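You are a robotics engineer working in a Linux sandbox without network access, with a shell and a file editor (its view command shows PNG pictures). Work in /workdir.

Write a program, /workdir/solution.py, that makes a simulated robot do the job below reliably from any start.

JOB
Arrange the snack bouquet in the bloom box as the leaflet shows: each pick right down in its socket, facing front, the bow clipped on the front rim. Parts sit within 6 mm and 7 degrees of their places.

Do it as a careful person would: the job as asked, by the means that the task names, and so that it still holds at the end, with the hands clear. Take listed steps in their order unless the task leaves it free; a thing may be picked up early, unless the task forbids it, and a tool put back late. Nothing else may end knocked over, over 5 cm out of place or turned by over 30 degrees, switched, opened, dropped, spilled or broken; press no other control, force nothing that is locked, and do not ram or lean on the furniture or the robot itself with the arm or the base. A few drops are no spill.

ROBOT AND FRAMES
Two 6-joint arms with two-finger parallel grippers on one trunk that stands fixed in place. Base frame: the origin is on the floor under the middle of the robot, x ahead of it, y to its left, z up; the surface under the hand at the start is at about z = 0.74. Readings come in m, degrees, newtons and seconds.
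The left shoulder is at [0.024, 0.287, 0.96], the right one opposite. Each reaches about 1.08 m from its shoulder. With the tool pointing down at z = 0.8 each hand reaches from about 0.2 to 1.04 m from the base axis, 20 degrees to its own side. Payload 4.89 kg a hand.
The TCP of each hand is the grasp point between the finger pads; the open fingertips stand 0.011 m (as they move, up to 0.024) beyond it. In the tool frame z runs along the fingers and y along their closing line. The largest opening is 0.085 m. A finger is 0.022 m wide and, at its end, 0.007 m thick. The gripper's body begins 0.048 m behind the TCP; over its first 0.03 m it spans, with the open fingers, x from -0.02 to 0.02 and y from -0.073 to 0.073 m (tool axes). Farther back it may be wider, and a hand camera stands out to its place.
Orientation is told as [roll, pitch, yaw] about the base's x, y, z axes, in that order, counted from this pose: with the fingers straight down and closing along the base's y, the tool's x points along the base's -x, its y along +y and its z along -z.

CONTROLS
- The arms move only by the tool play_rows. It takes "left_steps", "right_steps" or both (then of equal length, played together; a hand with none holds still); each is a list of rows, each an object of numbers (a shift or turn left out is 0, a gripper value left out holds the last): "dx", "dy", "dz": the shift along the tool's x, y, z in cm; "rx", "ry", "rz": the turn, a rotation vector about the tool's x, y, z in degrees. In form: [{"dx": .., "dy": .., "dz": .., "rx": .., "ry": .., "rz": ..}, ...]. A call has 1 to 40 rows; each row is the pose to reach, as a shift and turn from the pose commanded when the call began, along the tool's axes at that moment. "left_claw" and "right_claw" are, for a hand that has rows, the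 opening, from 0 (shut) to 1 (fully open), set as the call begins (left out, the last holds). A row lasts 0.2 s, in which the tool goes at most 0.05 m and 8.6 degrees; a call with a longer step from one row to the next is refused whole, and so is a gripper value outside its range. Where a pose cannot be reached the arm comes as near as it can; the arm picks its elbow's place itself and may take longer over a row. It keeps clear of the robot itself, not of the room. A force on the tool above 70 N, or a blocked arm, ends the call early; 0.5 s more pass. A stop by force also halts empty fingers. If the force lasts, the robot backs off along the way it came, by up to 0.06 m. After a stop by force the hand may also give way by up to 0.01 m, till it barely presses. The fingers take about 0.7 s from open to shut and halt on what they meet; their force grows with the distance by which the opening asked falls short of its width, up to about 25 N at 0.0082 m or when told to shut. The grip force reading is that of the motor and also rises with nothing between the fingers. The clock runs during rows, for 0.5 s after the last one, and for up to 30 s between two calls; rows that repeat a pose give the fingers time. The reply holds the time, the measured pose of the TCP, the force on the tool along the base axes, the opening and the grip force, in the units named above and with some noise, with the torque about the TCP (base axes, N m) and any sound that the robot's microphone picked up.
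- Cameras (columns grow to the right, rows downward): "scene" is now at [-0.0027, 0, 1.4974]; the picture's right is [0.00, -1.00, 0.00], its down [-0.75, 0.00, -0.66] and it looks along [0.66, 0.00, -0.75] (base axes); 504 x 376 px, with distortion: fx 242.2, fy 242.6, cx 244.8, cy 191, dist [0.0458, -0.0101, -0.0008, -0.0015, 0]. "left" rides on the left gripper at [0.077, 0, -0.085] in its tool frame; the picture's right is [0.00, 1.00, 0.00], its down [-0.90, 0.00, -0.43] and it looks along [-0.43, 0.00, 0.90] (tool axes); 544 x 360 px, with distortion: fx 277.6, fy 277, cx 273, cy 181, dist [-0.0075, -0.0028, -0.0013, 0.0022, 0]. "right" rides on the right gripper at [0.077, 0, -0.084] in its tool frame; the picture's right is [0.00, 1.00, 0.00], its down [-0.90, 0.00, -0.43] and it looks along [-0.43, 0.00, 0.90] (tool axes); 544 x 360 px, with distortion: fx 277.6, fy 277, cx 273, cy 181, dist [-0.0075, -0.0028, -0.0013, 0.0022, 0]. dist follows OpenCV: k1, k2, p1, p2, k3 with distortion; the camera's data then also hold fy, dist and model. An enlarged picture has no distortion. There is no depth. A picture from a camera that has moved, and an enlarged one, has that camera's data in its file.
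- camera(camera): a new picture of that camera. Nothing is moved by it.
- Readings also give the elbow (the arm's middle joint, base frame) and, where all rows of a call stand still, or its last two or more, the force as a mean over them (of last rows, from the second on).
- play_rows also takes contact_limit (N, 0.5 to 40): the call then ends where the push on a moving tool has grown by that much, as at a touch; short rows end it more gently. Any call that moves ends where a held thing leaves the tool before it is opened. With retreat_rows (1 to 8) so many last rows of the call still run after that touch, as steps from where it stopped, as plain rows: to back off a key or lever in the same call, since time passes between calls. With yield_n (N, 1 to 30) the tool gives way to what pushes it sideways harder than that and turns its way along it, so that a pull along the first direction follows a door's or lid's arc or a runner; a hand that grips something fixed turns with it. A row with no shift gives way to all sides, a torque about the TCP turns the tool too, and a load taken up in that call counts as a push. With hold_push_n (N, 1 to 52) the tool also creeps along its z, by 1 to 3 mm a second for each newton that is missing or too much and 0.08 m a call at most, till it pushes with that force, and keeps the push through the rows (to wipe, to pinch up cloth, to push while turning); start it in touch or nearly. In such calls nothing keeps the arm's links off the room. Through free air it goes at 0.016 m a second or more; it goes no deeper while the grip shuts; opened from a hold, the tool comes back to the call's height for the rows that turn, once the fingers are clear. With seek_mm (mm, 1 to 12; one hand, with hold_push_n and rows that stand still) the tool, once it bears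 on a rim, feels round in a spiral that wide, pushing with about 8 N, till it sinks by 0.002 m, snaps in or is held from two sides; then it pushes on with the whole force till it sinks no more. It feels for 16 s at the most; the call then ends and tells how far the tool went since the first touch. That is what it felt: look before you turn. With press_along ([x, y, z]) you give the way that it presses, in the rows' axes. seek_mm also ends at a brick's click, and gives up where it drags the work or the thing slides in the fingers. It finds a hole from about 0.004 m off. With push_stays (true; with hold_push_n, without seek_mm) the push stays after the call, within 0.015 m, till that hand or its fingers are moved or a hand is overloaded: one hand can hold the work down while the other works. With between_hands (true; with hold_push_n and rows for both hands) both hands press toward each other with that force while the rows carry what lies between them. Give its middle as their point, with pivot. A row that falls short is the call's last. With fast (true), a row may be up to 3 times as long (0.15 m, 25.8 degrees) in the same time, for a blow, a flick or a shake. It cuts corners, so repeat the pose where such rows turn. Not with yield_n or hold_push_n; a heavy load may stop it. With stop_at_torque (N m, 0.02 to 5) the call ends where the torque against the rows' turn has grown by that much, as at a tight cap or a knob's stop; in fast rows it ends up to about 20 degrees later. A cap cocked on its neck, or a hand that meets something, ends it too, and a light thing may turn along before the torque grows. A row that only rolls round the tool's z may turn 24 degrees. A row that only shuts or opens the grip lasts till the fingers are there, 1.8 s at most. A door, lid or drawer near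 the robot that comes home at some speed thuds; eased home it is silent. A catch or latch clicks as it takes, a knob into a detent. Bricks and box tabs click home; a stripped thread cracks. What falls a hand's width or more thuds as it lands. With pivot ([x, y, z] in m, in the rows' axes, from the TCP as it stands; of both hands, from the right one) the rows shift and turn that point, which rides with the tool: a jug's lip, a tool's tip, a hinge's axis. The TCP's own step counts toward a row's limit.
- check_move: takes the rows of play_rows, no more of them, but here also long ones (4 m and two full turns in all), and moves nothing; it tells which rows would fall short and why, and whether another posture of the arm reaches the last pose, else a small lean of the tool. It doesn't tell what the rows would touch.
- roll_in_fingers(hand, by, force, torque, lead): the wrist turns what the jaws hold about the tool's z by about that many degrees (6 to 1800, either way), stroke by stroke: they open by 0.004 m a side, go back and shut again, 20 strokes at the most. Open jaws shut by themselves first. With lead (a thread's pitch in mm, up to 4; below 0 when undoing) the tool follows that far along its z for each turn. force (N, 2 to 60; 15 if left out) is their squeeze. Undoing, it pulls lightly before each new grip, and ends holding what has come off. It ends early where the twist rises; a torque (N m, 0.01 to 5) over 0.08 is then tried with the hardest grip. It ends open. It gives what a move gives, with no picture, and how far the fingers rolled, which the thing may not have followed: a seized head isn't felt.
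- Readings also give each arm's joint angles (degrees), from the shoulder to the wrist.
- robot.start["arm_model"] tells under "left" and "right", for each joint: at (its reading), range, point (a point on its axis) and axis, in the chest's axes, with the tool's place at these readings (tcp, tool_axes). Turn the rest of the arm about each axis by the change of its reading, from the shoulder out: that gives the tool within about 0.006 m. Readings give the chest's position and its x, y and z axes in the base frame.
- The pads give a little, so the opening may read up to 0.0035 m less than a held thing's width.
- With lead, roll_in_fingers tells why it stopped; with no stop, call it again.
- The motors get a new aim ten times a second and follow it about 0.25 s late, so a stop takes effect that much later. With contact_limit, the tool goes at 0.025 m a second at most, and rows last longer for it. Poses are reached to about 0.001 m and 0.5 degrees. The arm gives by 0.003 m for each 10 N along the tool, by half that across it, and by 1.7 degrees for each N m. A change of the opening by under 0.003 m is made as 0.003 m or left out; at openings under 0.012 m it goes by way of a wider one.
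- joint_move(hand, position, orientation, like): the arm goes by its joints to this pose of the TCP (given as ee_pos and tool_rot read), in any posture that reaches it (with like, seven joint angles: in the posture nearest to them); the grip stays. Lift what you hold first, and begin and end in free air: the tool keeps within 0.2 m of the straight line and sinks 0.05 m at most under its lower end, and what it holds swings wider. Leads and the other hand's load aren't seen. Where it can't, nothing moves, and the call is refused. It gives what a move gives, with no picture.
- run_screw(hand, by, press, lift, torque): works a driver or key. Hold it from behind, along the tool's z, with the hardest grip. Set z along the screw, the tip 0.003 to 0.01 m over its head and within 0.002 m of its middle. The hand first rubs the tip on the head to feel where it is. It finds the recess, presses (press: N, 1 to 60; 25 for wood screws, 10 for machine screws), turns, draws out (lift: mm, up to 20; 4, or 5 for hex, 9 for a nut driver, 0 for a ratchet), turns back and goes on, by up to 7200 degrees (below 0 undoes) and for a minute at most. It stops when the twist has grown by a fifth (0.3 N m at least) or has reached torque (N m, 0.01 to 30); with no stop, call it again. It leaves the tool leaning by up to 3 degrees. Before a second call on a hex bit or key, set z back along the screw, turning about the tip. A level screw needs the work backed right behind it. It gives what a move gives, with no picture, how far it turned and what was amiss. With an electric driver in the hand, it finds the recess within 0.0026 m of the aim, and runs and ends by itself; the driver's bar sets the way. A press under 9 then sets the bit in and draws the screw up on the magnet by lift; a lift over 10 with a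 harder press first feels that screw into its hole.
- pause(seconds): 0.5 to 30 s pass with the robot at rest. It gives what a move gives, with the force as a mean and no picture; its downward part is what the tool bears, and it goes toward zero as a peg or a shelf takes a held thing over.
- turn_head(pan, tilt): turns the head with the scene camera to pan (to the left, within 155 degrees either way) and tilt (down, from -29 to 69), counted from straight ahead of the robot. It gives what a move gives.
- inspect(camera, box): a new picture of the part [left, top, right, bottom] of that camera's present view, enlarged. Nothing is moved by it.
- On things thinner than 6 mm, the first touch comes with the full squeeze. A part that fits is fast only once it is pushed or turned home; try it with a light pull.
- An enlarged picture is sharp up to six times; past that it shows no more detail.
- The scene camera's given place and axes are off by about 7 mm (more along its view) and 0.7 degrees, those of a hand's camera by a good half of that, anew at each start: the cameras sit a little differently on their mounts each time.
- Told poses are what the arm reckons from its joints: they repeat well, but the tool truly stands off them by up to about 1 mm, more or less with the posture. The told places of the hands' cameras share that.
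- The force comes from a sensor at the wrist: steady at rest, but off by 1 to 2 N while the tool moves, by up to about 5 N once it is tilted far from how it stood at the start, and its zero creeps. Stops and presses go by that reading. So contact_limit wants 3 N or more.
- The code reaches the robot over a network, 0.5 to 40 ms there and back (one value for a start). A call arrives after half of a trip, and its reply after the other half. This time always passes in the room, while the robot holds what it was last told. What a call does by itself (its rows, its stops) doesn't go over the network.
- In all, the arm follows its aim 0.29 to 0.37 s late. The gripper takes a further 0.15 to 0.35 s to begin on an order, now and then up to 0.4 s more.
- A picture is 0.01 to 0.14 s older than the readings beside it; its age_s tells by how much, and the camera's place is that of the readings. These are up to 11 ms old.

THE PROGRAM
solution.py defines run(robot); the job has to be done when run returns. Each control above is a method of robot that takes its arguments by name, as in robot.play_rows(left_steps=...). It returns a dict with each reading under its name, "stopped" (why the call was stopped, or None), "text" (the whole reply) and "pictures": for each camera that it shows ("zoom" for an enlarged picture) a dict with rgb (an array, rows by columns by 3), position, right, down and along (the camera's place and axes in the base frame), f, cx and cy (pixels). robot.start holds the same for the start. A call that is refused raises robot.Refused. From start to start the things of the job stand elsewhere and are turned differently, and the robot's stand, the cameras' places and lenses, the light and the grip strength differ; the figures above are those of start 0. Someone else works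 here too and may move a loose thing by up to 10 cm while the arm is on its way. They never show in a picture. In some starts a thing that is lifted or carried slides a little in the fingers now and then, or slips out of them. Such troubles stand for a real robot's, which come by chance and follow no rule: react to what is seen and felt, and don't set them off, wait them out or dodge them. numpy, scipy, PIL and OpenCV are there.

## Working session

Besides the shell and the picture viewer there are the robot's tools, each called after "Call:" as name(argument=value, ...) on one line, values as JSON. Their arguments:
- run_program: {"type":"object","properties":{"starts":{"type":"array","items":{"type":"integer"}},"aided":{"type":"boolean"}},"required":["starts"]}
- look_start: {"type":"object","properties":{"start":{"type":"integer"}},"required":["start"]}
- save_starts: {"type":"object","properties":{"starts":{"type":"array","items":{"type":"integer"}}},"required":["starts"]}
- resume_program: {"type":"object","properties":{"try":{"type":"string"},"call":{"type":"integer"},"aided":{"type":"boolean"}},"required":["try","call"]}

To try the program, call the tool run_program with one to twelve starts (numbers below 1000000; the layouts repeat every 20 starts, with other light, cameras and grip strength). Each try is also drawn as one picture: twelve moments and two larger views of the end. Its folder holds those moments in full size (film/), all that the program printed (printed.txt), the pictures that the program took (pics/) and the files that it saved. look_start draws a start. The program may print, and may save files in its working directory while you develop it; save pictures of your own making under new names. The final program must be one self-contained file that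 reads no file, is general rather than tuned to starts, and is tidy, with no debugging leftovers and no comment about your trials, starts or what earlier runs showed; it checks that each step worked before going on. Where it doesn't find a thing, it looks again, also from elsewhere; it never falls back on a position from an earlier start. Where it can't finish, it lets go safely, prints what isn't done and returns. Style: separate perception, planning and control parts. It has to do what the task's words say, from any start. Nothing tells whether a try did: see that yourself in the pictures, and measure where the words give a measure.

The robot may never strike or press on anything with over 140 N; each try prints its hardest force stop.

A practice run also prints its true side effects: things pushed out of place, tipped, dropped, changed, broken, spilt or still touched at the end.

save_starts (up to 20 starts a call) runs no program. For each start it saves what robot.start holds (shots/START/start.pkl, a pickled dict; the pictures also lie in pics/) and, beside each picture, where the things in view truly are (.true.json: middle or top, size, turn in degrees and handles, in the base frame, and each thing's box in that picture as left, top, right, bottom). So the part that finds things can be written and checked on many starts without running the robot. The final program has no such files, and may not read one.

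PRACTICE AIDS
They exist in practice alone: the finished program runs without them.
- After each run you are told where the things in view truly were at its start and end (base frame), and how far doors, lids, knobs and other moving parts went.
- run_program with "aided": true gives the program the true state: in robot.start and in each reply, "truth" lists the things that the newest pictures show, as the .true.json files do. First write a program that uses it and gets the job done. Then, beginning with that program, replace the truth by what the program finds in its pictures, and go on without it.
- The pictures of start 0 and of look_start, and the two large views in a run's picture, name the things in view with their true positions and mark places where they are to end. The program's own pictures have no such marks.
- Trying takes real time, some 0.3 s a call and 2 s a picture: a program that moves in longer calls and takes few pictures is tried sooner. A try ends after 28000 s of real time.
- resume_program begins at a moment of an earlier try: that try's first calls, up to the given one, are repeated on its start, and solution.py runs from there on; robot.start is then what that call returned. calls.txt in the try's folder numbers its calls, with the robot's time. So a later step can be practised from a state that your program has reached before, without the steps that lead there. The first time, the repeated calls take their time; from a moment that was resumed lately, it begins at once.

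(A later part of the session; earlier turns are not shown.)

```bash
cd /workdir && sed -n 150,506p src/40_planning.py
```

```text
            return None

        def clear(q):
            far = np.linalg.norm(self.arm.tool(q)[:, None, :3, 3] - ends[:, :3, 3], axis=2)
            return self.room(q, 0.03) > np.minimum(spare + slope * far, 0.012 + 0.12 * slope).min(1) - 0.002

        def snag(a, b, spacing):
            q = np.linspace(a, b, int(travel(a, b) / spacing) + 4)
            q = q[~clear(q)]
            return q[len(q) // 2] if len(q) else None

        if snag(*nodes, 0.008) is None:
            return nodes
        more = np.unique(np.vstack([self.stopovers(start, goal, count), *trail]), axis=0)
        nodes = np.vstack([nodes, more[clear(more)]])
        return shortest_way(nodes, toll(nodes), snag, 2 * count)


def shortest_way(nodes, tolls, snag, tries):
    """Postures from the first node to the second, or None. Legs are tested as needed; those near a snag get dearer."""
    lengths = travel(nodes[:, None], nodes) + 1e-9
    cost, proven = lengths ** 1.2 + 0.06 + tolls, set()
    for _ in range(tries):
        total, after = dijkstra(cost, indices=1, return_predecessors=True)
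        if np.isinf(total[0]):
            break
        path = [0]
        while path[-1] != 1:
            path.append(after[path[-1]])
        for spacing, (a, b) in itertools.product((0.05, 0.008), zip(path, path[1:])):
            where = None if (spacing, a, b) in proven else snag(nodes[a], nodes[b], spacing)
            if where is not None:
                break
            proven.add((spacing, a, b))
        else:
            return nodes[path]
        squares = travel(nodes, where) ** 2
        along = (squares[:, None] - squares) / (2 * lengths) + lengths / 2
        beside = squares[:, None] - along ** 2 + (along - np.clip(along, 0, lengths)) ** 2
        cost += 0.25 / (1 + beside / 0.05 ** 2) ** 2
        cost[a, b] = cost[b, a] = np.inf
    return None


def plan_route(world, hand, tool, efforts):
    """Postures that take the hand to a pose with as much room as can be had, or None."""
    mover = world.as_it_is(hand)
    routes = (mover.route(hand.pose, tool, slope, count, hand.trail[-12:], lambda q: 4 * world.stray(hand, q))
              for slope, count in efforts)
    return next((route for route in routes if route is not None), None)


def plan_exit(world, hand, liked):
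    """The end of the freest straight way into the open for a hand and its load, by choice the liked way."""
    ways = (turn("z", np.arange(0, 360, 30))[:, None]
            @ turn("y", np.array([20, 40, 60, 80])))[..., :3, 2].reshape(-1, 3)
    ways = np.vstack([liked, UP, ways, *(np.outer((-1, 1), part.pose[:3, 2]) for part in world.load(hand))])
    lengths = np.arange(1, 21) * LIFT / 8
    tools = placed((ways[:, None] * lengths[:, None]).reshape(-1, 3), hand.pose[None])
    q = hand.arm.joints(tools)
    room = np.where(hand.arm.allows(q), world.as_it_is(hand).room(np.nan_to_num(q), 0.025), -1).reshape(len(ways), -1)
    cost = (np.cumsum((np.maximum(0.002 - room, 0) / 0.004) ** 2, 1) + 8 * ramp(room, 0.025, 0) + 15 * lengths
            - (ways @ liked)[:, None] + np.where(lengths < LIFT - MM, np.inf, 0))
    return tools[cost.argmin()]


def way_out(kind, place):
    """The direction in which a part is taken up from a place."""
    return UP if kind is BOW else place[:3, 2]


def backed_off(tools, up, distance):
    """Tool poses drawn back from a part: as nearly along up as the pads can slide."""
    closing = tools[..., :3, 1]
    away = tools.copy()
    away[..., :3, 3] += distance * unit(up - (closing @ up)[..., None] * closing)
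    return away


def sights(target, headings, tilts, distances):
    """Tool poses whose camera has the target in the part of its picture that the fingers leave free."""
    aim = np.radians(17)
    aims = CAMERA[:3, 3] + np.outer(distances, (-np.sin(aim), 0, np.cos(aim)))
    turns = turn("z", headings)[:, None] @ turn("y", np.degrees(aim) - np.array(tilts)) @ DOWN
    return (pose(target) @ turns[:, :, None] @ placed(-aims)).reshape(-1, 4, 4)


def outlooks(mover, points, screen, tilts, distances):
    """Tool poses from which the camera sees the points past the screen, the camera's places, and what each costs."""
    tools = sights(points.mean(0), np.arange(0, 360, 15), tilts, distances)
    cost = mover.strain(tools[:, None], 0.02, 0.04) / 2
    eyes = (tools @ CAMERA)[:, :3, 3]
    for k in np.flatnonzero(np.isfinite(cost)):
        hidden = screen.hide(eyes[k], points).mean()
        cost[k] += 6 * hidden if hidden < 0.8 else np.inf
    fine = np.isfinite(cost)
    return tools[fine], eyes[fine], cost[fine]


def viewpoints(mover, points, screen, count, tilts, distances):
    """Tool poses for seeing the points from different sides, as near the first tilt as can be."""
    tools, eyes, cost = outlooks(mover, points, screen, tilts, distances)
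    cost += np.abs(np.degrees(np.arccos(unit(eyes - points.mean(0))[:, 2])) - tilts[0]) / 25
    bearings, chosen = unit((eyes - points.mean(0))[:, :2]), []
    while len(chosen) < count and np.isfinite(cost).any():
        k = cost.argmin()
        chosen.append(tools[k])
        alike = bearings @ bearings[k]
        cost += np.where(alike > 0.9, np.inf, 1.5 * alike)
    return sorted(chosen, key=lambda T: mover.arm.joints(T)[5])


def above(world, hand, tool, stand):
    """The tool pose raised until the hand and its load are over a stand and its load, and the camera sees the stand.

    The bow goes on in front of the picks, and need not be lifted over them.
    """
    body, load = gripper(hand.gap) + world.cargo(hand), world.cargo(stand).at(stand.pose)
    under = stand.solids() if any(part.model is BOW for part in world.load(hand)) else stand.solids() + load
    rise = max(under.corners()[:, 2].max() + 0.02 - body.at(tool).corners()[:, 2].min(), 0)
    steps = spots(np.arange(-120, 121, 40), np.arange(-120, 121, 40), np.linspace(0, rise / MM, 6))
    tools, points = placed(steps, tool[None]), apply(stand.pose, stand.model.pattern[0][2])
    cost = (world.carrier(hand).strain(tools[:, None], 0.005) + 20 * (rise - steps[:, 2])
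            + 8 * np.linalg.norm(steps[:, :2], axis=1)
            + 20 * world.stray(hand, np.nan_to_num(hand.arm.joints(tools))))
    best = np.inf, tool
    for k in np.argsort(cost):
        if cost[k] < best[0]:
            camera = tools[k] @ CAMERA
            local = apply(inv(camera), points)
            seen = ((np.abs(local[:, :2]) < local[:, 2:] * (0.9, 0.6)).all(1)
                    & ~(body.at(tools[k]) + load).hide(camera[:3, 3], points))
            best = min(best, (cost[k] + 8 * ramp(seen.mean(), 0.4, 0), tools[k]), key=lambda option: option[0])
    return best[1]


def top_grips(kind):
    """Tool poses in a part's frame that take it from above, and how little each is liked."""
    if kind is BOW:  # across its loops, with the fingers in front of the box's wall; a skew grip won't push it on
        options = [(turn("y", roll) @ turn("x", lean) @ shift(y=-0.011) @ turn("z", 90),
                    ((lean - 25) / 30) ** 2 + abs(roll) / 4 + 9 * (abs(roll) > MOST_SKEW))
                   for lean in range(0, 57, 7) for roll in range(-18, 19, 6)]
    else:
        options = [(turn("y", lean) @ shift(z=-0.0125), (lean / 36) ** 2) for lean in range(-42, 43, 7)]
    grips = [pose(kind.hold) @ T @ turn("z", side) @ DOWN @ shift(z=-fingertip(kind.thickness))
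             for T, _ in options for side in (0, 180)]
    return np.array(grips), np.repeat([cost for _, cost in options], 2)


def strain_at(world, hand, part, place, grips):
    """The strain of taking the part up from a place, or of setting it there, with each grip."""
    mover = world.mover(hand, part.model.opening, part, load=jaws(part.model.opening))
    tools = np.stack([backed_off(place @ grips, way_out(part.model, place), d) for d in np.linspace(0, LIFT, 5)], 1)
    return mover.strain(tools, -0.003, 0.012)


def box_grips(world, hand, part, seat):
    """The grips from above, and the cost of setting the part in its seat with each."""
    grips, dislike = top_grips(part.model)
    return grips, dislike + strain_at(world, hand, part, world.box.pose @ seat, grips)


def plan_fetch(world, part, seat):
    """The cost, the hand and the grip from above that take a part from where it is to its seat in the box."""
    grips, _ = top_grips(part.model)
    setting = np.array([box_grips(world, hand, part, seat)[1] for hand in world.hands])
    costs = (np.minimum(setting, setting.min() + DETOUR) + part.misses * RANDOM.random(len(grips))
             + [strain_at(world, hand, part, part.pose, grips) + 2 * np.linalg.norm((hand.arm.base - part.pose)[:2, 3])
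                for hand in world.hands])
    side, k = np.unravel_index(costs.argmin(), costs.shape)
    return costs.min(), world.hands[side], grips[k]


def gauge_views(world, hand, kind, tool, place):
    """The cost of two poses from which the other hand sees a part that the hand holds at a place, and the poses.

    They look across its foot, about at right angles to each other: aslant at a pick, along the slot of the bow.
    """
    helper, holder, points = world.other(hand), hand.solids(tool), apply(place, kind.foot)
    mover = world.mover(helper, helper.gap, other=holder + kind.solids.at(place))
    stands = world.things(*world.hands)
    tools, eyes, cost = outlooks(mover, points, holder + stands + kind.solids.only("").at(place),
                                 (45, 60), (0.23, 0.27))
    if not len(tools):
        return np.inf, []
    rays, q = unit(apply(inv(place), eyes) - kind.foot.mean(0)), helper.arm.joints(tools)
    bearings = unit(rays[:, :2])
    cost += [stands.hide(eye, 2.5 * points - 1.5 * eye).mean() for eye in eyes]
    cost += 6 * ramp(np.abs(rays[:, 2]), 0.6, 0.95) + 0.2 * travel(q, helper.arm.joints(helper.home))
    first, both = ((30 * bearings[:, 1] ** 2, cost) if kind is BOW
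                   else (0, cost + 4 * ramp(np.abs(rays[:, 1]), 0.5, 0.15)))
    pairs = (first + both)[:, None] + both + 8 * (bearings @ bearings.T) ** 4 + 0.5 * travel(q[:, None], q)
    return pairs.min(), tools[list(np.unravel_index(pairs.argmin(), pairs.shape))]


def plan_station(world, hand, part, goal):
    """A tool pose over bare table, on the way to the goal, where the other hand can look at the held part."""
    points = np.concatenate([world.bare + UP * height for height in (0.06, 0.1, 0.17)])
    places = placed(points, turn("z", np.arange(0, 360, 30)))
    tools = places @ inv(part.local)
    detour = sum(travel(hand.arm.joints(tools), hand.arm.joints(T)) for T in (hand.pose, goal))
    rank = np.repeat(np.tile(np.arange(len(world.bare)), 3), 12)
    cost = (world.carrier(hand).strain(tools[:, None], 0.025, 0.05) + np.nan_to_num(detour)
            + 0.05 * rank + 8 * places[:, 2, 3])
    totals = {k: cost[k] + gauge_views(world, hand, part.model, tools[k], places[k])[0]
              for k in np.argsort(cost)[:120:4] if np.isfinite(cost[k])}
    if not np.isfinite(min(totals.values(), default=np.inf)):
        raise NoWay(f"no room to look at the {part.model.name} in the hand")
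    return tools[min(totals, key=totals.get)]


def plan_laying(world, hand, part):
    """The tool pose that puts a held part on bare table, as low as the hand can get it."""
    body = (gripper(hand.gap + 0.016) + world.cargo(hand)).corners()
    turns = turn("z", np.arange(0, 360, 30))[:, None] @ turn("x", np.arange(-90, 91, 15)) @ pose(-part.model.hold)
    tools = placed(world.bare[:6], turns.reshape(-1, 4, 4)) @ inv(part.local)
    tools[:, 2, 3] += TABLE - apply(tools, body)[..., 2].min(1)
    heights = apply(tools @ part.local, part.model.head)[..., 2].mean(1) - TABLE
    cost = 40 * heights + 0.1 * np.repeat(np.arange(6), len(tools) // 6)
    for rise, least in ((LIFT, 0.025), (0.012, 0.011)):
        cost += world.carrier(hand).strain((pose(UP * rise) @ tools)[:, None], least, 1.6 * least)
    if np.isinf(cost.min()):
        raise NoWay(f"no room to lay the {part.model.name} down")
    return tools[cost.argmin()]


def hangs_at_rim(place):
    """Whether the bow, at a place in the box's frame, may have the rim in its clip."""
    _, across, high = (place - RIM)[:3, 3]
    return abs(across) < 0.012 and abs(high) < 0.025 and apart(place, RIM)[1] < 40


def straddles_rim(place):
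    """Whether the bow, at a place in the box's frame, has only to be pressed down."""
    distance, angle = apart(place @ shift(z=-0.008), RIM)
    across, along = np.abs(place - RIM)[(1, 0), 3]
    return distance < 0.012 and angle < 13 and across < 0.0055 and along < 0.005


def plan_press(world, bow, seat):
    """The hand, and its pose in the box's frame, whose shut fingertips bear on the top of the bow once that is home."""
    box, options = world.box, list(itertools.product(range(14, 64, 7), (0, -12, 12), (0, 90, 180, 270)))
    presses = np.array([seat @ shift(0, -0.005, 0.0007) @ turn("y", roll) @ turn("x", lean)
                        @ shift(y=0.011 if spin % 180 else 0.007) @ turn("z", spin) @ DOWN @ shift(z=-fingertip(0))
                        for lean, roll, spin in options])
    series = box.pose @ placed(np.outer((0, 0.5, 1), BEFORE_PRESS * UP)) @ presses[:, None]
    picks = join(part.solids() for part in world.load(box) if part is not bow)
    costs = np.array([world.mover(hand, 0, box).strain(series, 0.002)
                      + Mover(hand.arm, gripper(0), picks).strain(series, -0.011, 0.008)
                      + world.mover(hand, 0).strain(box.pose @ pose(BEFORE_PRESS) @ presses[:, None], 0.001, 0.01)
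                      + 0.5 * np.nan_to_num(travel(hand.arm.joints(series[:, 0]), hand.arm.joints(hand.pose)))
                      + [abs(roll) / 12 for _, roll, _ in options] for hand in world.hands])
    if np.isinf(costs.min()):
        raise NoWay("no room to press the bow down")
    side, k = np.unravel_index(costs.argmin(), costs.shape)
    return world.hands[side], presses[k]


def plan_pinch(world, hand, part):
    """Ways to pinch a loose part by its stick, head or clip: (cost, grip, width, opening), the best first."""
    kind, along = part.model, part.pose[:3, 2]
    across = unit(np.cross(UP, along))
    level = pose(part.pose[:3, 3], np.column_stack([along, across, np.cross(along, across)]))
    others = world.things(*world.hands, part) + world.clutter + TRUNK + world.other(hand).solids(world.other(hand).home)
    others, head = others[others.colours != "wood"], part.solids().only("").grown(-0.002)
    ground = (TABLETOP + join(rack.solids().only("wood") for rack in world.racks)).at(shift(z=-0.0045))  # is felt for
    if kind is BOW:
        holds = [(0.018, 0.0, (-0.008, -0.012), (0.004, 0.002), others + head, 0.0)]
    else:
        holds = [(0.008, 0.0, np.arange(0.008, kind.bare - 0.0105, 0.006), np.arange(0.002, 0.0105, 0.002),
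                  others + head, 1.0)]
    if kind in (COCONUT, WAFER) and abs(part.pose[2, 0]) < 0.5:
        holds.append((2 * kind.solids.halves[-1, 0], -0.007, kind.bare + np.array([0.02, 0.034]),
                      (0.007, 0.004, 0.002), others, 0.0))
    if kind is not BOW and abs(part.pose[2, 0]) > 0.6:  # on edge, its head can be taken by the faces
        holds.append((kind.thickness, kind.hold[1], np.linspace(kind.bare + 0.015, kind.hold[2], 3),
                      np.array([0.016, 0.01]) - kind.head[:, 0].max(), others, 2.0))
    ways = []
    for (width, y, heights, depths, fixed, base), spare in itertools.product(holds, (0.014, 0.007)):
        z, depth, lean, tilt, side = np.array(list(itertools.product(
            heights, depths, range(-75, 76, 15), (0, -12, 12, -24, 24), (0, 180)))).T
        tools = (pose(part.pose[:3, 1] * y) @ level @ twist(np.outer(z, np.eye(6)[0]) - np.outer(depth, np.eye(6)[2]))
                 @ turn("x", tilt) @ turn("y", lean) @ turn("z", side) @ DOWN @ shift(z=-fingertip(width)))
        cost = (base + np.abs(lean) / 30 + np.abs(tilt) / 8 + 250 * (max(depths) - depth) + 10 * np.abs(z - 0.03)
                + 0.008 / spare)
        cost += part.misses * RANDOM.random(len(cost)) + 3 * (z < 0.01) + 2 * (np.abs(lean) > 45)
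        for gap in (width, width + spare):
            cost[np.isinf(Mover(hand.arm, gripper(gap), ground).strain(
                tools[:, None], 0.0003 + 0.003 * (tilt != 0)))] = np.inf
        tools, cost = tools[np.isfinite(cost)], cost[np.isfinite(cost)]
        series = tools[:, None] @ placed(np.outer((0, -0.01, -0.025, -LIFT), UP))
        cost += Mover(hand.arm, gripper(width + spare) + jaws(width), fixed).strain(series, 0.0005, 0.008)
        ways += [(c, inv(part.pose) @ tool, width, width + spare) for c, tool in zip(cost, tools) if np.isfinite(c)]
    return sorted(ways, key=lambda way: way[0])


def plan_taking(world, giver, kind, tool, place, grips, costs, room=0.005):
    """The cost and the grip with which the other hand takes a part that the giver holds at a place."""
    taking = world.mover(world.other(giver), kind.opening, other=giver.solids(tool, 0.03))
    tools = np.stack([backed_off(place @ grips, place[:3, 2], d) for d in (0, LIFT / 2, LIFT)], 1)
    total = costs + taking.strain(tools, room, 0.02)
    return total.min(), grips[total.argmin()]


def plan_meeting(world, giver, kind, pinch, grips, costs):
    """Where the giver offers a pinched part to the other hand: the cost and the pick's pose."""
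    taker, best = world.other(giver), (np.inf, None)
    turns = (turn("z", np.arange(0, 360, 30))[:, None] @ turn("x", np.array([-60, -45, -30, 30, 45, 60]))
             @ pose(-kind.hold))
    places = placed(np.concatenate([world.bare[:4] + UP * height for height in (0.17, 0.25)]), turns.reshape(-1, 4, 4))
    giving = world.mover(giver, 0.01, load=kind.solids.at(inv(pinch)))
    offer = giving.strain((places @ pinch)[:, None], 0.025, 0.05) + 5 * (places[:, 2, 3] - TABLE)
    lean = 2 * (1 - places[:, 2, 2]) - 1.5 * places[:, 1, 2] * taker.arm.sign
    for k in np.argsort(offer + lean)[:16]:
        if np.isfinite(offer[k]):
            cost = offer[k] + plan_taking(world, giver, kind, places[k] @ pinch, places[k], grips, costs)[0]
            if cost < best[0] and kind is not BOW:
                cost += gauge_views(world, giver, kind, places[k] @ pinch, places[k])[0] / 2
            if cost < best[0]:
                best = cost, places[k]
    return best


def plan_rescue(world, part, seat):
    """The hand that pinches a lying part for the other one, its grip, the width and the opening; or None."""
    plans = []
    for giver in world.hands:
        grips, costs = box_grips(world, world.other(giver), part, seat)
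        for cost, pinch, *gaps_used in plan_pinch(world, giver, part)[:6]:
            meeting = plan_meeting(world, giver, part.model, pinch, grips, costs)[0]
            plans.append((cost + min(meeting, DETOUR), giver, pinch, *gaps_used))
            if np.isfinite(meeting):
                break
    return min(plans, key=lambda plan: plan[0])[1:] if plans else None


def plan_drag(world, part):
    """The hand, the pose where its shut fingertips touch a lying part, and the shift into the open; or None."""
    others, body = world.things(*world.hands, part) + world.clutter, part.solids().at(shift(z=0.005))
    head, foot = apply(part.pose, part.model.head).mean(0), apply(part.pose, part.model.foot)
    top = head + UP * (0.05 - 0.05 * min(part.solids().grown(0.002).hits(head + 0.05 * UP, head[None]).min(), 1))
    leans = np.array([turn("y", a) @ turn("x", b) for a, b in ((0, 0), (25, 0), (-25, 0), (0, 25), (0, -25))])
    tools = (pose(top) @ turn("z", np.arange(0, 360, 30))[:, None] @ leans @ DOWN
             @ shift(z=-fingertip(0))).reshape(-1, 4, 4)
    steps, plans = [], []
    for step in apply(turn("z", np.arange(0, 360, 15)), spots((20, 45, 80), 0, 0)).reshape(-1, 3):
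        room = gaps(placed(np.outer(np.linspace(0, 1, 10), step))[:, None] @ body.poses, body.halves, others, 0.01)
        if room.min() > min(room[0], 0) - 0.002:
            openness = sum(min(others.distance(foot + step + UP * height).min() / height, 1) for height in (0.02, 0.07))
            steps.append((6 * np.linalg.norm(head + step - world.bare[0]) - openness
                          + 0.2 * part.misses * RANDOM.random(), step))
    for (cost, step), hand in itertools.product(sorted(steps, key=lambda each: each[0])[:12], world.hands):
        way = placed(np.vstack([UP * 0.03, UP * 0.004 + np.outer(np.linspace(0, 1, 6), step)]))
        strain = world.mover(hand, 0, part).strain(way @ tools[:, None], 0.002, 0.01)
        plans.append((4 * cost + strain.min(), hand, tools[strain.argmin()], step))
    plans = [plan for plan in plans if np.isfinite(plan[0])]
    return min(plans, key=lambda plan: plan[0])[1:] if plans else None
```

```bash
cd /workdir && cat src/20_models.py; ls; ls dev | head -80
```

```text
# ======================================================================================
# Models: the things of the job and the robot (their figures are in millimetres)
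# ======================================================================================

TABLE = 0.74


def spots(x, y, z):
    return np.array(list(itertools.product(np.atleast_1d(x), np.atleast_1d(y), np.atleast_1d(z))), float) * MM


def ring(x, y, z):
    """Points round a level rectangle."""
    along = np.linspace(-0.8, 0.8, 5)
    return np.concatenate([spots(x * along, (-y, y), z), spots((-x, x), y * along, z)])


def circle(radius, y, z, count=8):
    """Points round the y axis, at the height z."""
    return apply(shift(z=z * MM) @ turn("y", np.arange(count) * 360 / count), spots(radius, y, 0))[:, 0]


def border(x, low, high):
    """Points round an upright card."""
    return np.vstack([spots((-x, x), -2, np.linspace(low, high, 7)[1:-1]), spots((-x / 2, x / 2), -2, (low, high))])


@dataclass(frozen=True, eq=False)
class Model:
    name: str
    solids: Solids
    pattern: list      # of (colour or colours from the front and the back, whether it is wanted there, points)


@dataclass(frozen=True, eq=False)
class Part(Model):
    head: np.ndarray   # points in the head
    foot: np.ndarray   # points in what goes into the seat
    signs: list        # the entries of a pattern that tell whether the part stands in a seat
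    hold: np.ndarray   # the point that comes between the pads
    thickness: float   # in the grip
    opening: float     # of the fingers on their way to it
    give: float        # the share of its width that it keeps in a grip
    way_in: tuple      # poses in the seat's frame: well clear of it, just over it, and halfway in


@dataclass(frozen=True, eq=False)
class Pick(Part):
    """A pick's origin is its tip; z runs to its head and its front looks along -y."""
    colour: str        # of the stick
    bare: float        # length of the stick below the head


def make_pick(name, colour, body, front, marks, bare, stick, hold, thickness, opening, give=1.0):
    """A stick runs on behind the head.

    Against the yellow packet its edges can't be told, so there it is left out; in front of it is that packet's label.
    """
    solids = block(3.5, 1.2, (0, 2), colour) + block(4, 1.5, (2, bare if front == "yellow" else stick), colour) + body
    shaft, both = np.linspace(4, bare - 4, 6), (colour, colour)
    spine = (front, colour), True, spots(0, 0, np.linspace(bare + 7, stick - 6, 8))
    pattern = [(both, True, spots((-1.5, 1.5), 0, shaft)), (both, False, spots((-8, 8), 0, shaft)),
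               (both, False, spots((-2, 2), 0, (-5, -8, -11))), spine] + marks
    signs = [(both, True, spots(0, 0, np.linspace(31, bare - 3, 6))),
             (("label" if front == "yellow" else front, colour), *spine[1:])]
    return Pick(name, solids, pattern, marks[0][2], spots(0, 0, np.linspace(0, bare, 8)), signs,
                np.array([0, *hold]) * MM, thickness * MM, opening * MM, give,
                (shift(z=0.05), shift(z=0.037), shift(z=0.014)), colour, bare * MM)


def make_daisy(name, petals):
    marks = [((petals, petals), True, circle(13, -8, 70, 12)[np.arange(12) != 3]),
             (("edge", "edge"), True, circle(16, -9, 70)),
             (("pollen", "stem"), True, spots((-1, 1), -7, 70)), ((petals, "stem"), True, spots((-6, 6), -4, 70))]
    return make_pick(name, "stem", disc(21, (-14.5, -1.5), 70, ""), petals, marks, 49, 73, (-4, 73), 7, 30, 0.5)


def make_card(name, body, front, inside, outline, *figures):
    return make_pick(name, "stick", body, front,
                     [((front, "plain"), True, inside), (("edge", "edge"), True, outline)], *figures)


def make_packet(name, half, low, high, colours, *figures):
    marks = [(colours, True, spots(np.array([-0.75, 0.75]) * half, -6, np.linspace(low + 6, high - 6, 7))),
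             (("edge", "edge"), True, border(half - 1, low, high) - (0, 4 * MM, 0))]
    return make_pick(name, "stick", block(half, (-12.5, -1.5), (low, high)), colours[0], marks, low, *figures)


PINK_DAISY, WHITE_DAISY = make_daisy("pink daisy", "petal"), make_daisy("white daisy", "plain")
OWL = make_card("owl", block(17.5, (-2.5, -1.5), (50, 144)), "ink",
                spots((-5, 7), -2, (57, 64, 71, 79, 86, 98, 104, 110, 137)),
                border(14.5, 50, 142), 50, 113, (-2, 133), 1, 24)
GREETING = make_card("greeting", disc(29.5, (-2.5, -1.5), 103, ""), "blue", spots((-16, 16), -2, (90, 103, 116)),
                     circle(28.5, -2, 103, 14), 73, 115, (-0.5, 117), 4, 22)
MONEY = make_card("money", block(32.5, (-2.5, -1.5), (84, 236)), "note", spots((-20, 20), -2, (100, 140, 180, 220)),
                  border(32.5, 84, 236), 84, 198, (-2, 217), 1, 32)
COCONUT = make_packet("coconut", 19, 57, 162, ("wrapper", "wrapper"), 128, (-5.5, 137), 14, 28)
WAFER = make_packet("wafer", 32, 68, 185, ("yellow", "yellow"), 148, (-7, 172), 11, 28)


def make_bow():
    """The bow's origin lies in its clip's slot, where the rim ends up."""
    loops = [(shift(z=-17 * MM) @ turn("y", side * angle), length)
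             for angle, length in ((27, 18), (72, 28), (108, 26)) for side in (-1, 1)]
    solids = (block(9, (-3.5, -1.8), (-26, 0), "clip") + block(9, (1.8, 3.7), (-16, 0), "clip")
              + block(9, (-3.5, 3.7), (0, 2.2), "clip")
              + join(block(5, (-14, -5.3), (0, length)).at(T) for T, length in loops))
    ends, beyond = (np.vstack([apply(T, spots((-3, 3), -10, length + more)) for T, length in loops])
                    for more in (-2.5, 4))
    pattern = [("clip", True, ends), ("clip", True, spots((-8, 8), 2.7, (-15, 1.2))),
               ("clip", True, spots((-8, 8), -2.6, (-25, 1.2))), ("clip", False, beyond[4:]),
               ("clip", False, np.vstack([spots((-7, 7), 8, 6), spots((-20, 20), -9, 3), spots(0, -9, -31)])),
               (("edge", "clip"), True, circle(5, -15, -17)),
               (("yellow", "edge"), False, spots((-4, 4), 3.7, (-10, -5)))]
    head = spots((-20, -8, 0, 8, 20), -10, (-17, -11))
    return Part("bow", solids, pattern, head, spots((-8, 8), (-2, 3), (-16, -8, 0)), [("clip", True, head)],
                np.array([0, -5.5, -19]) * MM, 55 * MM, 72 * MM, 1.0,
                (shift(0, -0.02, 0.021), shift(0, 0.0007, 0.02), shift(0, 0.0007, 0.004)))


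BOW = make_bow()


def socket_at(x, row, lean):
    return shift(x * MM, (26 * row - 39) * MM, 37.7 * MM) @ turn("y", np.sign(x) * lean)


# The leaflet's steps: which part goes where in the box, whose front looks along -y.
RIM = shift(0, -54.5 * MM, 68 * MM)
LEAFLET = [
    [(PINK_DAISY, socket_at(-58, 0, 20)), (WHITE_DAISY, socket_at(-20, 0, 6)),
     (WHITE_DAISY, socket_at(20, 0, 6)), (PINK_DAISY, socket_at(58, 0, 20))],
    [(OWL, socket_at(-45, 1, 16)), (GREETING, socket_at(0, 1, 0)), (OWL, socket_at(45, 1, 16))],
    [(WAFER, socket_at(-24, 2, 9)), (WAFER, socket_at(24, 2, 9)),
     (COCONUT, socket_at(-66, 2, 24)), (COCONUT, socket_at(66, 2, 24))],
    [(MONEY, socket_at(-46, 3, 18)), (MONEY, socket_at(0, 3, 0)), (MONEY, socket_at(46, 3, 18))],
    [(BOW, RIM)],
]
SOCKETS = [seat for step in LEAFLET[:-1] for _, seat in step]
BOX = Model(
    "bloom box",
    join(block(95, (53 * s, 56 * s), (36, 68), "box") + block((92 * s, 95 * s), 53, (36, 68), "box") for s in (-1, 1))
    + block(95, 56, (1, 35.9), "box") + block(95.3, 56.3, (0, 9)) + block(92, 53, (35, 36))
    + join(block(6.35, 3.7, (-4, 27.8), "socket").at(seat) for seat in SOCKETS),
    [("box", True, ring(93.5, 54.5, 60)), ("box", False, ring(70, 35, 66)), ("box", False, ring(112, 73, 0)),
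     ("holder", True, np.concatenate([apply(seat, spots(0, 0, (16, 24))) for seat in SOCKETS]))])


def make_rack(name, columns):
    """A rack, and what stands in it from front to back in its left and right column."""
    places = [(kind, shift(x * MM, (60 * row - 90) * MM, (60.5 if kind is BOW else 16) * MM))
              for x, column in zip((-48, 48), columns) for row, kind in enumerate(column)]
    sockets = [seat for kind, seat in places if kind is not BOW]
    solids = block(84.2, 111.3, (0, 14), "wood") + join(block(6.3, 3.7, (-3, 18.5), "holder").at(s) for s in sockets)
    solids += join(block(15, 1.5, (-44, 0)).at(seat) for kind, seat in places if kind is BOW)
    pattern = [("wood", True, np.concatenate([ring(75, 102, 14), spots((-20, 20), (-60, 0, 60), 14)])),
               ("wood", False, ring(97, 124, 7)),
               ("wood", False, np.concatenate([apply(seat, spots(0, 0, (4, 14))) for seat in sockets]))]
    return Model(name, solids, pattern), places


RACKS = [make_rack("flower rack", [(BOW, WHITE_DAISY, PINK_DAISY, OWL), (PINK_DAISY, WHITE_DAISY, GREETING, OWL)]),
         make_rack("snack rack", [(COCONUT, WAFER, MONEY, MONEY), (COCONUT, WAFER, MONEY)])]

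FULL_GAP = 0.085
NUMB = 5 * MM  # the margin round the wrist, its camera and the links, whose touches are not felt
CUFF = block(63, 63, (329, 455)).grown(NUMB)  # the room that the forearm takes up round the wrist's first joint
DOWN = turn("y", 180)
CAMERA = shift(0.0775, 0, -0.085) @ turn("y", -25.6) @ turn("z", 90)


def fingertip(gap):
    """How far the fingertips stand beyond the TCP."""
    return (np.sqrt(57.15 ** 2 - (gap / MM / 2 - 5) ** 2) - 32) * MM


def link(start, end, width, thickness):
    """A bar between two points of the tool's y-z plane."""
    dy, dz = np.subtract(end, start)
    bar = block(width, thickness, (0, np.hypot(dy, dz) + thickness))
    return bar.at(shift(0, start[0] * MM, start[1] * MM) @ turn("x", np.degrees(np.arctan2(-dy, dz))))


def gripper(gap):
    pad, tip = gap / MM / 2, fingertip(gap) / MM
    knuckle = np.interp(pad, (0, 15, 42.5), (56, 61, 65)), np.interp(pad, (0, 15, 42.5), (-62, -69, -85))
    finger = (block(11, (pad, pad + 7), (tip - 8, tip)) + block(11, (pad, pad + 11), (tip - 22, tip - 8))
              + block(12, (pad, pad + 15), (tip - 48, tip - 22)) + link(knuckle, (pad + 22, tip - 46), 14, 7)
              + link((12.7, -77), (pad + 7.7, tip - 46), 19.5, 6) + link((31, -88), knuckle, 14, 8))
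    numb = (block(42, 42, (-304, -76)) + block((-55, -30), 18, (-121, -84))
            + block((66, 100), 15, (-116, -82)) + block((37, 70), 8, (-130, -100)))
    return finger + finger.at(turn("z", 180)) + block(20, 44, (-101, -48)) + numb.grown(NUMB)


def jaws(gap):
    """The space between the pads."""
    return block(9, gap / MM / 2, fingertip(gap) / MM - np.array([35, 1]))


class Arm:
    """The kinematics of one arm."""
    UPPER, LOWER, INSET, WRIST, HAND = 0.425, 0.392, 0.134, 0.1, 0.242
    LOW, HIGH = np.array([-120, -45, 14, -50, 20, -171]), np.array([120, 105, 156, 215, 147, 171])

    def __init__(self, side):
        self.sign = 1 if side == "left" else -1
        self.base = shift(0.06, 0.42 * self.sign, 0.96)
        inward = -self.sign
        self.links = (block(62, (70 * inward, 205 * inward), (-62, 487))
                      + block(42, (-35 * inward, 49 * inward), (-50, 434))
                      + block(42, (-56 * inward, 168 * inward), 42) + block((-52, 152), 42, 42)).grown(NUMB)

    def frames(self, q):
        """Poses of the four links and of the tool."""
        q, g = np.moveaxis(q, -1, 0), self.sign
        upper = self.base @ turn("z", -g * q[0]) @ turn("y", q[1])
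        lower = upper @ shift(z=self.UPPER) @ turn("y", q[2])
        first = lower @ shift(z=self.LOWER) @ turn("y", -q[3])
        second = first @ shift(y=-g * self.INSET)
        tool = second @ shift(self.WRIST) @ turn("x", g * (q[4] - 90)) @ turn("z", g * q[5]) @ DOWN @ shift(z=self.HAND)
        return np.stack([upper, lower, first, second, tool], -3)

    def tool(self, q):
        return self.frames(q)[..., -1, :, :]

    def joints(self, T):
        """Joint angles for tool poses, elbow up; nan where they are out of reach."""
        g, x, z = self.sign, T[..., :3, 0], T[..., :3, 2]
        wrist = T[..., :3, 3] - self.HAND * z - self.base[:3, 3]
        with np.errstate(invalid="ignore"):
            heading = (np.arctan2(wrist[..., 1], wrist[..., 0])
                       + g * np.arcsin(self.INSET / np.hypot(wrist[..., 0], wrist[..., 1])))
            c, s = np.cos(heading), np.sin(heading)
            pitch = np.arctan2(-z[..., 0] * c - z[..., 1] * s, -z[..., 2])
            w = np.stack([np.cos(pitch) * c, np.cos(pitch) * s, -np.sin(pitch)], -1)
            wrist = wrist - self.WRIST * w
            u, v = wrist[..., 0] * c + wrist[..., 1] * s, wrist[..., 2]
            stretch = (u * u + v * v - self.UPPER ** 2 - self.LOWER ** 2) / (2 * self.UPPER * self.LOWER)
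            elbow = np.arccos(stretch - np.clip(stretch - 1, 0, 0.05))
            shoulder = (np.arctan2(u, v)
                        - np.arctan2(self.LOWER * np.sin(elbow), self.UPPER + self.LOWER * np.cos(elbow)))
            sway = np.arccos(g * (z[..., 0] * s - z[..., 1] * c))
            roll = np.arctan2(g * (x * np.cross(z, w)).sum(-1), -(x * w).sum(-1))
        return np.degrees(np.stack([-g * heading, shoulder, elbow, shoulder + elbow - pitch, sway, roll], -1))

    def allows(self, q):
        return ((q >= self.LOW) & (q <= self.HIGH)).all(-1)


class Thing:
    """A model at its place: on the table, or riding on a carrier (a rack, the box or a hand)."""

    def __init__(self, model, local, carrier=None):
        self.model, self.local, self.carrier = model, local, carrier
        self.misses = 0       # how often the fingers or a search have missed it, or it has missed its seat
        self.pinched = False  # it is held in a way that does not take it to its seat
        self.home = False     # it has been pushed right down in its seat
        self.checked = False  # and has been seen there afterwards
        self.doubted = False  # it may have been moved

    @property
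    def pose(self):
        return self.local if self.carrier is None else self.carrier.pose @ self.local

    def solids(self):
        return self.model.solids.at(self.pose)

    def pass_to(self, carrier):
        self.local, self.carrier = self.pose if carrier is None else inv(carrier.pose) @ self.pose, carrier
build.sh
dev
m0.png
m1.png
pics
runs
shots
solution.py
src
start0
tab.py
v.png
v2.png
_res.py
ba.npy
ba.py
base.py
calls.py
cands0.pk
cands1.pk
chroma.py
cls.py
collect.py
ed.py
exp_bow.py
exp_probe.py
fitbox.py
gauges.pk
gauges.py
geo.py
geofit.py
go_exit.py
go_fill.py
go_rim.py
go_step.py
hooks.py
inject.py
kin.py
l.sh
lib.py
main_bow.py
main_check.py
main_loose.py
main_moved.py
main_over.py
main_stress.py
main_survey.py
main_try.py
measure.py
mk_cands.py
mk_routes.py
mk_setins.py
mkres.py
names.py
piclist.py
probe128.py
probe128b.py
probe128c.py
pushes.py
rectp.py
routes.pk
same_ast.py
setins.pk
sheet.py
sl.sh
solution_run036.py
solution_run041.py
solution_run048.py
solution_run052.py
solution_run055.py
src_run020
src_run025
src_run026
src_run028
src_run029
src_run031
src_run032
src_run035
src_run036
src_run041
src_run048
src_run052
src_run055
static.py
t_142.py
t_audit.py
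t_bias.py
t_bow.py
t_bowres.py
t_cands.py
t_carry.py
t_clip.py
```

```bash
cd /workdir && ls runs | tail -30 | tr '\n' ' '; echo; ls runs/055* | head -20; for d in runs/0{35,36,41,48,52,55}*; do :; done
```

```text
050_start96 051_start138 052_start156 052_start157 052_start158 052_start159 052_start160 052_start161 052_start162 052_start163 052_start164 052_start165 052_start166 052_start167 053_start162 054_start159 055_start100 055_start101 055_start102 055_start103 055_start104 055_start105 055_start106 055_start107 055_start172 055_start173 055_start174 055_start175 056_start174 057_start173 
runs/055_start100:
calls.txt
film
film.png
pics
printed.txt
solution.py

runs/055_start101:
calls.txt
film
film.png
pics
printed.txt
solution.py

runs/055_start102:
calls.txt
film
film.png
```

```bash
cd /workdir && for d in runs/0{35,36,41,48,52,55}_*; do s=${d##*start}; l=$((s%20)); n=$(grep -c "did not close" $d/printed.txt); t=$(grep -c "Trouble" $d/printed.txt); c=$(wc -l < $d/calls.txt); echo "$l ${d#runs/} miss=$n trouble=$t calls=$c"; done | sort -n | awk '{printf "%s%s", ($1!=p? "\n" $1 ": ":" | "), substr($2,1,3) "/" substr($2,10) " " substr($3,6) "," substr($4,9) "," substr($5,7); p=$1}'; echo; cat runs/055_start106/printed.txt
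```

```text
 | 036/120 1,1,725 | 041/140 1,4,824 | 052/160 1,3,804 | 055/100 1,4,823
1: 036/121 1,1,685 | 041/141 1,1,696 | 052/161 1,9,906 | 055/101 1,3,728
2: 036/122 2,2,757 | 041/142 3,18,1325 | 052/162 2,10,1036 | 055/102 2,4,831
3: 036/123 2,7,980 | 041/143 2,2,771 | 052/163 2,16,974 | 055/103 4,9,993
4: 036/124 1,1,715 | 048/144 1,1,705 | 052/164 1,3,761 | 055/104 1,8,968
5: 036/125 0,3,759 | 048/145 0,3,719 | 052/165 0,0,651 | 055/105 0,2,712
6: 036/126 1,1,713 | 048/146 1,2,762 | 052/166 4,6,813 | 055/106 10,11,885
7: 036/127 2,2,749 | 048/147 2,2,735 | 052/167 2,3,764 | 055/107 2,2,735
8: 035/108 0,0,792 | 036/128 4,16,3525 | 048/148 1,3,763
9: 035/109 0,0,894 | 036/129 3,3,828 | 048/149 3,3,819
10: 035/110 0,0,852 | 036/130 1,4,838 | 048/150 1,158,4248
11: 035/111 0,0,714 | 036/131 1,3,746 | 048/151 1,2,753
12: 035/112 0,0,796 | 041/132 2,12,1177 | 048/152 2,2,763 | 055/172 2,4,838
13: 035/113 0,0,789 | 041/133 0,9,245 | 048/153 3,12,857 | 055/173 3,4,810
14: 035/114 0,0,1006 | 041/134 3,6,902 | 048/154 3,4,854 | 055/174 3,4,901
15: 035/115 0,0,713 | 041/135 0,0,635 | 048/155 0,0,641 | 055/175 0,0,641
16: 035/116 0,0,952 | 041/136 2,2,776 | 052/156 2,7,900
17: 035/117 0,0,742 | 041/137 0,3,823 | 052/157 0,4,876
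18: 035/118 0,0,683 | 041/138 0,12,921 | 052/158 0,4,850
19: 035/119 0,0,767 | 041/139 1,2,719 | 052/159 1,8,909
Trouble: the fingers did not close on the pink daisy.
Trouble: the fingers did not close on the pink daisy.
Trouble: the fingers did not close on the pink daisy.
Trouble: the fingers did not close on the pink daisy.
Trouble: the fingers did not close on the pink daisy.
Trouble: the fingers did not close on the pink daisy.
Trouble: the fingers did not close on the pink daisy.
Trouble: the fingers did not close on the pink daisy.
Trouble: the fingers did not close on the pink daisy.
Trouble: the fingers did not close on the pink daisy.
Trouble: the pink daisy is not where it lay.
```

```bash
cd /workdir && cat dev/t_feas.py; cat dev/lib.py; ls shots | tr '\n' ' '; cat build.sh
```

```text
"""feasibility of all fetches in leaflet order on recorded layouts"""
exec(open('/workdir/dev/lib.py').read())
def fresh(r):
    e=pickle.load(open(r+'/end.pk','rb'));d=pickle.load(open(sorted(glob.glob(r+'/v*.pk'))[25],'rb'));W=world_of(d['world'],None,e['clutter'])
    W.parts=[Thing(k,p,R) for R,(_,pl) in zip(W.racks,RACKS) for k,p in pl];return W
def layouts():
    o={}
    for r in sorted(glob.glob('/workdir/runs/0*')):
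        if glob.glob(r+'/end.pk') and len(glob.glob(r+'/v*.pk'))>26 and int(r[14:17]) not in (12,13,14,17,18,21,22,23): o[int(r.split('start')[1])%20]=r
    return dict(sorted(o.items()))
if __name__=='__main__':
  for s,r in layouts().items():
    try: W=fresh(r)
    except Exception as e: print(s,r,e);continue
    out=[];t=time.time()
    for step in LEAFLET:
        for kind,seat in (ordered(W,step) if 'ordered' in globals() else step):
            c,h,g,p=min(((*plan_fetch(W,p,seat),p) for p in W.waiting(kind)),key=lambda x:x[0]);out.append('%s%3.1f'%(h.side[0],c) if np.isfinite(c) else 'XXXX')
            p.carrier,p.local,p.home=W.box,seat,True
    print('%2d'%s,' '.join(out),round(time.time()-t,1))
import glob,pickle,time,sys
_src=''.join(open(f).read() for f in sorted(glob.glob('/workdir/src/*.py')))
open('/tmp/_all.py','w').write(_src)
exec(compile(_src,'/tmp/_all.py','exec'))
np.set_printoptions(precision=2,suppress=True,linewidth=170)
def rpy(p,r): return pose(p,Rotation.from_euler('xyz',r,degrees=True).as_matrix())@DOWN
def ld(f,cam=None,known=None):
    p=pickle.load(open(f,'rb'));k=Solids() if known is None else known
    if 'ee' in p:k=k+gripper(p['gap']).grown(.001).at(rpy(p['ee'],p['rot']))
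    v=View(p,cam or Camera(),k);v.raw=p;return v
def draw(v,solids,T=np.eye(4),im=None,sc=2,col=(255,255,0),step=1.5*MM):
    if im is None:im=cv2.resize(np.clip(v.image*180,0,255).astype(np.uint8)[:,:,::-1],None,fx=sc,fy=sc,interpolation=cv2.INTER_CUBIC)
    s=solids.at(T);s=Solids(s.poses,s.halves,np.where(s.colours=='','x',s.colours))
    P,_,_=outline(s,edge_points(s,step),Solids(),v.pose[:3,3]);P=P[apply(inv(v.pose),P)[:,2]>.01]
    for u in (v.project(P)+.5)*sc-.5:cv2.circle(im,(int(round(u[0])),int(round(u[1]))),0 if sc<2 else 1,col,-1)
    return im
def mont(ims,cols,out='/workdir/v.png',sc=1,rot=True):
    ims=[i[::-1,::-1] if rot else i for i in ims]
    h=max(i.shape[0] for i in ims);w=max(i.shape[1] for i in ims)
    ims=[cv2.copyMakeBorder(np.ascontiguousarray(i),0,h-i.shape[0],0,w-i.shape[1],0) for i in ims]
    while len(ims)%cols: ims.append(np.zeros_like(ims[0]))
    m=np.vstack([np.hstack(ims[i:i+cols]) for i in range(0,len(ims),cols)])
    if sc!=1:m=cv2.resize(m,None,fx=sc,fy=sc,interpolation=cv2.INTER_CUBIC if sc>1 else cv2.INTER_AREA)
    cv2.imwrite(out,m)
def yaw(T): return np.degrees(np.arctan2(T[1,0],T[0,0]))
def tbox(truth):
    t=[t for t in truth if t['name']=='bloom box'][0];return shift(*t['centre'][:2],TABLE)@turn('z',t['yaw'])
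def track(truth,i):
    if i==0:t=[t for t in truth if t['name']=='greeting pick'][0];return shift(*t['centre'][:2],TABLE)@turn('z',t['yaw'])@shift(-.048,-.03)
    w=[t for t in truth if t['name']=='wafer pick'];return shift(*np.mean([t['centre'][:2] for t in w],0),TABLE)@turn('z',w[0]['yaw'])@shift(0,.039)
_CAMS={}
def lv(run,n,cam=None):
    """view n of a run folder"""
    d=pickle.load(open(f'{rdir(run)}/v{n:03d}.pk','rb'));p=dict(d['pic']);p['rgb']=cv2.imdecode(np.frombuffer(p['png'],np.uint8),1)
    c=cam or Camera()
    if cam is None: c.mount=d['mount']
    c.casts=list(d['casts'][:-1]);v=View(p,c,Solids(*d['known']),d['slack']);v.raw=d;v.id=n;return v
def rdir(run): return run if '/' in str(run) else sorted(glob.glob(f'/workdir/runs/{run}*'))[0]
def groups(views,pattern,T,blur): return [(n,w,round(float(likeness(views,[(n,w,p)],T[None],blur)[0]),2)) for n,w,p in pattern]
KINDS={k.name:k for k in (PINK_DAISY,WHITE_DAISY,OWL,GREETING,COCONUT,WAFER,MONEY,BOW,BOX,RACKS[0][0],RACKS[1][0])}
class H:
    def __init__(s,side,p=None,gap=.085):
        s.side=side;s.arm=Arm(side);s.gap=gap;s.trail=[];s.home=shift(.4,.62*s.arm.sign,1.12)@DOWN;s.pose=s.home if p is None else p
    solids=Hand.solids
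def world_of(w,hands=None,clutter=None):
    W=World([H(k,*(hands[k] if hands else ())) for k in ('left','right')]);by={h.side:h for h in W.hands};by[None]=None
    for n,T,c,*fl in w['things']:
        t=Thing(KINDS[n],T,by[c]);t.home,t.pinched=fl or (c=='bloom box',c in('left','right') and n!='bow' and abs(T[1,0])>.7)
        if t.home: t.local=min((s for st in LEAFLET for k,s in st),key=lambda s:apart(s,T)[0])
        if n=='bloom box':W.box=by[n]=t
        elif 'rack' in n:W.racks.append(t);by[n]=t
        else:W.parts.append(t)
    W.bare=w['bare'];W.missing=[Thing(KINDS[n],pose(p)) for n,p in w['missing']]
    W.clutter=Solids() if clutter is None else Solids(*clutter,['']*len(clutter[1]))
    return W
def endw(run):
    e=pickle.load(open(rdir(run)+'/end.pk','rb'));return world_of(e['world'],None,e['clutter'])
def resid(v,solids,T,im=None,sc=2,reach=3,step=3*MM):
    """draws matched edge points: green <1px, yellow else, red none; returns im, list"""
    if im is None:im=cv2.resize(np.clip(v.image*180,0,255).astype(np.uint8)[:,:,::-1],None,fx=sc,fy=sc,interpolation=cv2.INTER_CUBIC)
    cam=inv(T)@v.pose;P,A,C=outline(solids,edge_points(solids,step),v.known.at(inv(T)),cam[:3,3]);L=apply(inv(cam),P);u=v.pixels(L)
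    k=((u>6)&(u<np.array(v.shape[::-1])-7)).all(1);P,A,C,L,u=P[k],A[k],C[k],L[k],u[k]
    if not len(P): return im,(P,C,np.zeros(0))
    n,o=match_edges(v,L,A@cam[:3,:3],C,reach)
    for p,oo in zip((u+.5)*sc-.5,o):cv2.circle(im,(int(round(p[0])),int(round(p[1]))),1,(0,0,255) if np.isnan(oo) else (0,255,0) if abs(oo)<1 else (0,255,255) if oo>0 else (255,100,0),-1)
    return im,(P,C,o*L[:,2]/v.f*1000)
def crop(im,v,P,sc=2,m=10):
    u=v.project(P)*sc;a=np.clip(u.min(0)-m,0,None).astype(int);b=(u.max(0)+m).astype(int);return im[a[1]:b[1],a[0]:b[0]]
import re
def at_line(run,line,after=False):
    """world at the last view before a log line (or the first after it)"""
    L=open(rdir(run)+'/log.txt').read().split('\n');t=int(re.match(r' *(\d+)',[l for l in L[:line] if re.match(r' *\d+ c',l)][-1])[1])
    fs=sorted(glob.glob(rdir(run)+'/v*.pk'));lo,hi=0,len(fs)-1
    while lo<hi:
        m=(lo+hi+1)//2
        if pickle.load(open(fs[m],'rb'))['t']<=t+.5: lo=m
        else: hi=m-1
    d=pickle.load(open(fs[lo+after],'rb'));e=pickle.load(open(rdir(run)+'/end.pk','rb'));W=world_of(d['world'],d['hands'],e['clutter']);W.truth=d['truth'];W.n=lo+after+1
    return W
def blockers(W,hand,tool,gap,*without,load=Solids(),lim=.003):
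    q=hand.arm.joints(tool[None])
    if not hand.arm.allows(q)[0]: return 'reach %s'%q[0].round()
    items=[(t.model.name+('@'+(t.carrier.model.name[:5] if isinstance(t.carrier,Thing) else 'hand') if t.carrier else ''),t.solids()) for t in [W.box]+W.racks+W.parts if t not in without and t.carrier not in without]+[('clutter',W.clutter),('table',TABLETOP),('trunk',TRUNK)]
    r=[(n,Mover(hand.arm,gripper(gap)+load,s).room(q,.02)[0]) for n,s in items if len(s)]
    return ' '.join('%s:%.0f'%(n,x*1000) for n,x in r if x<lim)
def tru(v,name):
    return [(np.array(t['centre'])*1000).round().tolist()+[t['yaw'],t.get('tilt')] for t in v.raw['truth'] or [] if name in t['name']]
def nviews(r): return len(glob.glob(rdir(r)+'/v*.pk'))
def at_view(r,n):
    v=lv(r,n);e=pickle.load(open(rdir(r)+'/end.pk','rb'));return v,world_of(v.raw['world'],v.raw['hands'],e['clutter'])
def im(r,n): return np.clip(lv(r,n).image*180,0,255).astype(np.uint8)[:,:,::-1]
def history(r,name,a=1,b=None,tol=2):
    """prints each new true pose of the named things"""
    seen=[]
    for n in range(a,(b or nviews(r))+1):
        d=pickle.load(open(f'{rdir(r)}/v{n:03d}.pk','rb'))
        for t in d['truth'] or []:
            x=np.array([*np.array(t['centre'])*1000,t['yaw'],t.get('tilt') or 0]) if name in t['name'] else None
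            if x is not None and not any(abs(x-y).max()<=tol for y in seen): seen.append(x);print('v%d t%d %s'%(n,d['t'],t['name'][:8]),x.round().astype(int).tolist())
import json
def pic(r,n):
    f=glob.glob(rdir(r)+'/pics/%03d_zoom.json'%n)[0];p=json.load(open(f));p['rgb']=cv2.imread(f[:-4]+'png')[:,:,::-1].copy();return p
0 1 10 1000 1001 1002 1003 1004 1005 1006 1007 1008 1009 1010 1011 1012 1013 1014 1015 1016 1017 1018 1019 1020 1021 1022 1023 1024 1025 1026 1027 1028 1029 1030 1031 1032 1033 1034 1035 1036 1037 1038 1039 1040 1041 1042 1043 1044 1045 1046 1047 1048 1049 1050 1051 1052 1053 1054 1055 1056 1057 1058 1059 1060 1061 1062 1063 1064 1065 1066 1067 1068 1069 1070 1071 1072 1073 1074 1075 1076 1077 1078 1079 1080 1081 1082 1083 1084 1085 1086 1087 1088 1089 1090 1091 1092 1093 1094 1095 1096 1097 1098 1099 11 12 13 14 15 16 17 18 19 2 3 4 5 6 7 8 9 #!/bin/bash
# build.sh [dev main file]: without argument the final program
cd /workdir
if [ -z "$1" ]; then cat src/*.py > solution.py; else cat src/*.py dev/hooks.py dev/$1.py > solution.py; fi
python3 dev/names.py; python3 -c "import ast;ast.parse(open('solution.py').read())"; wc -l solution.py
```

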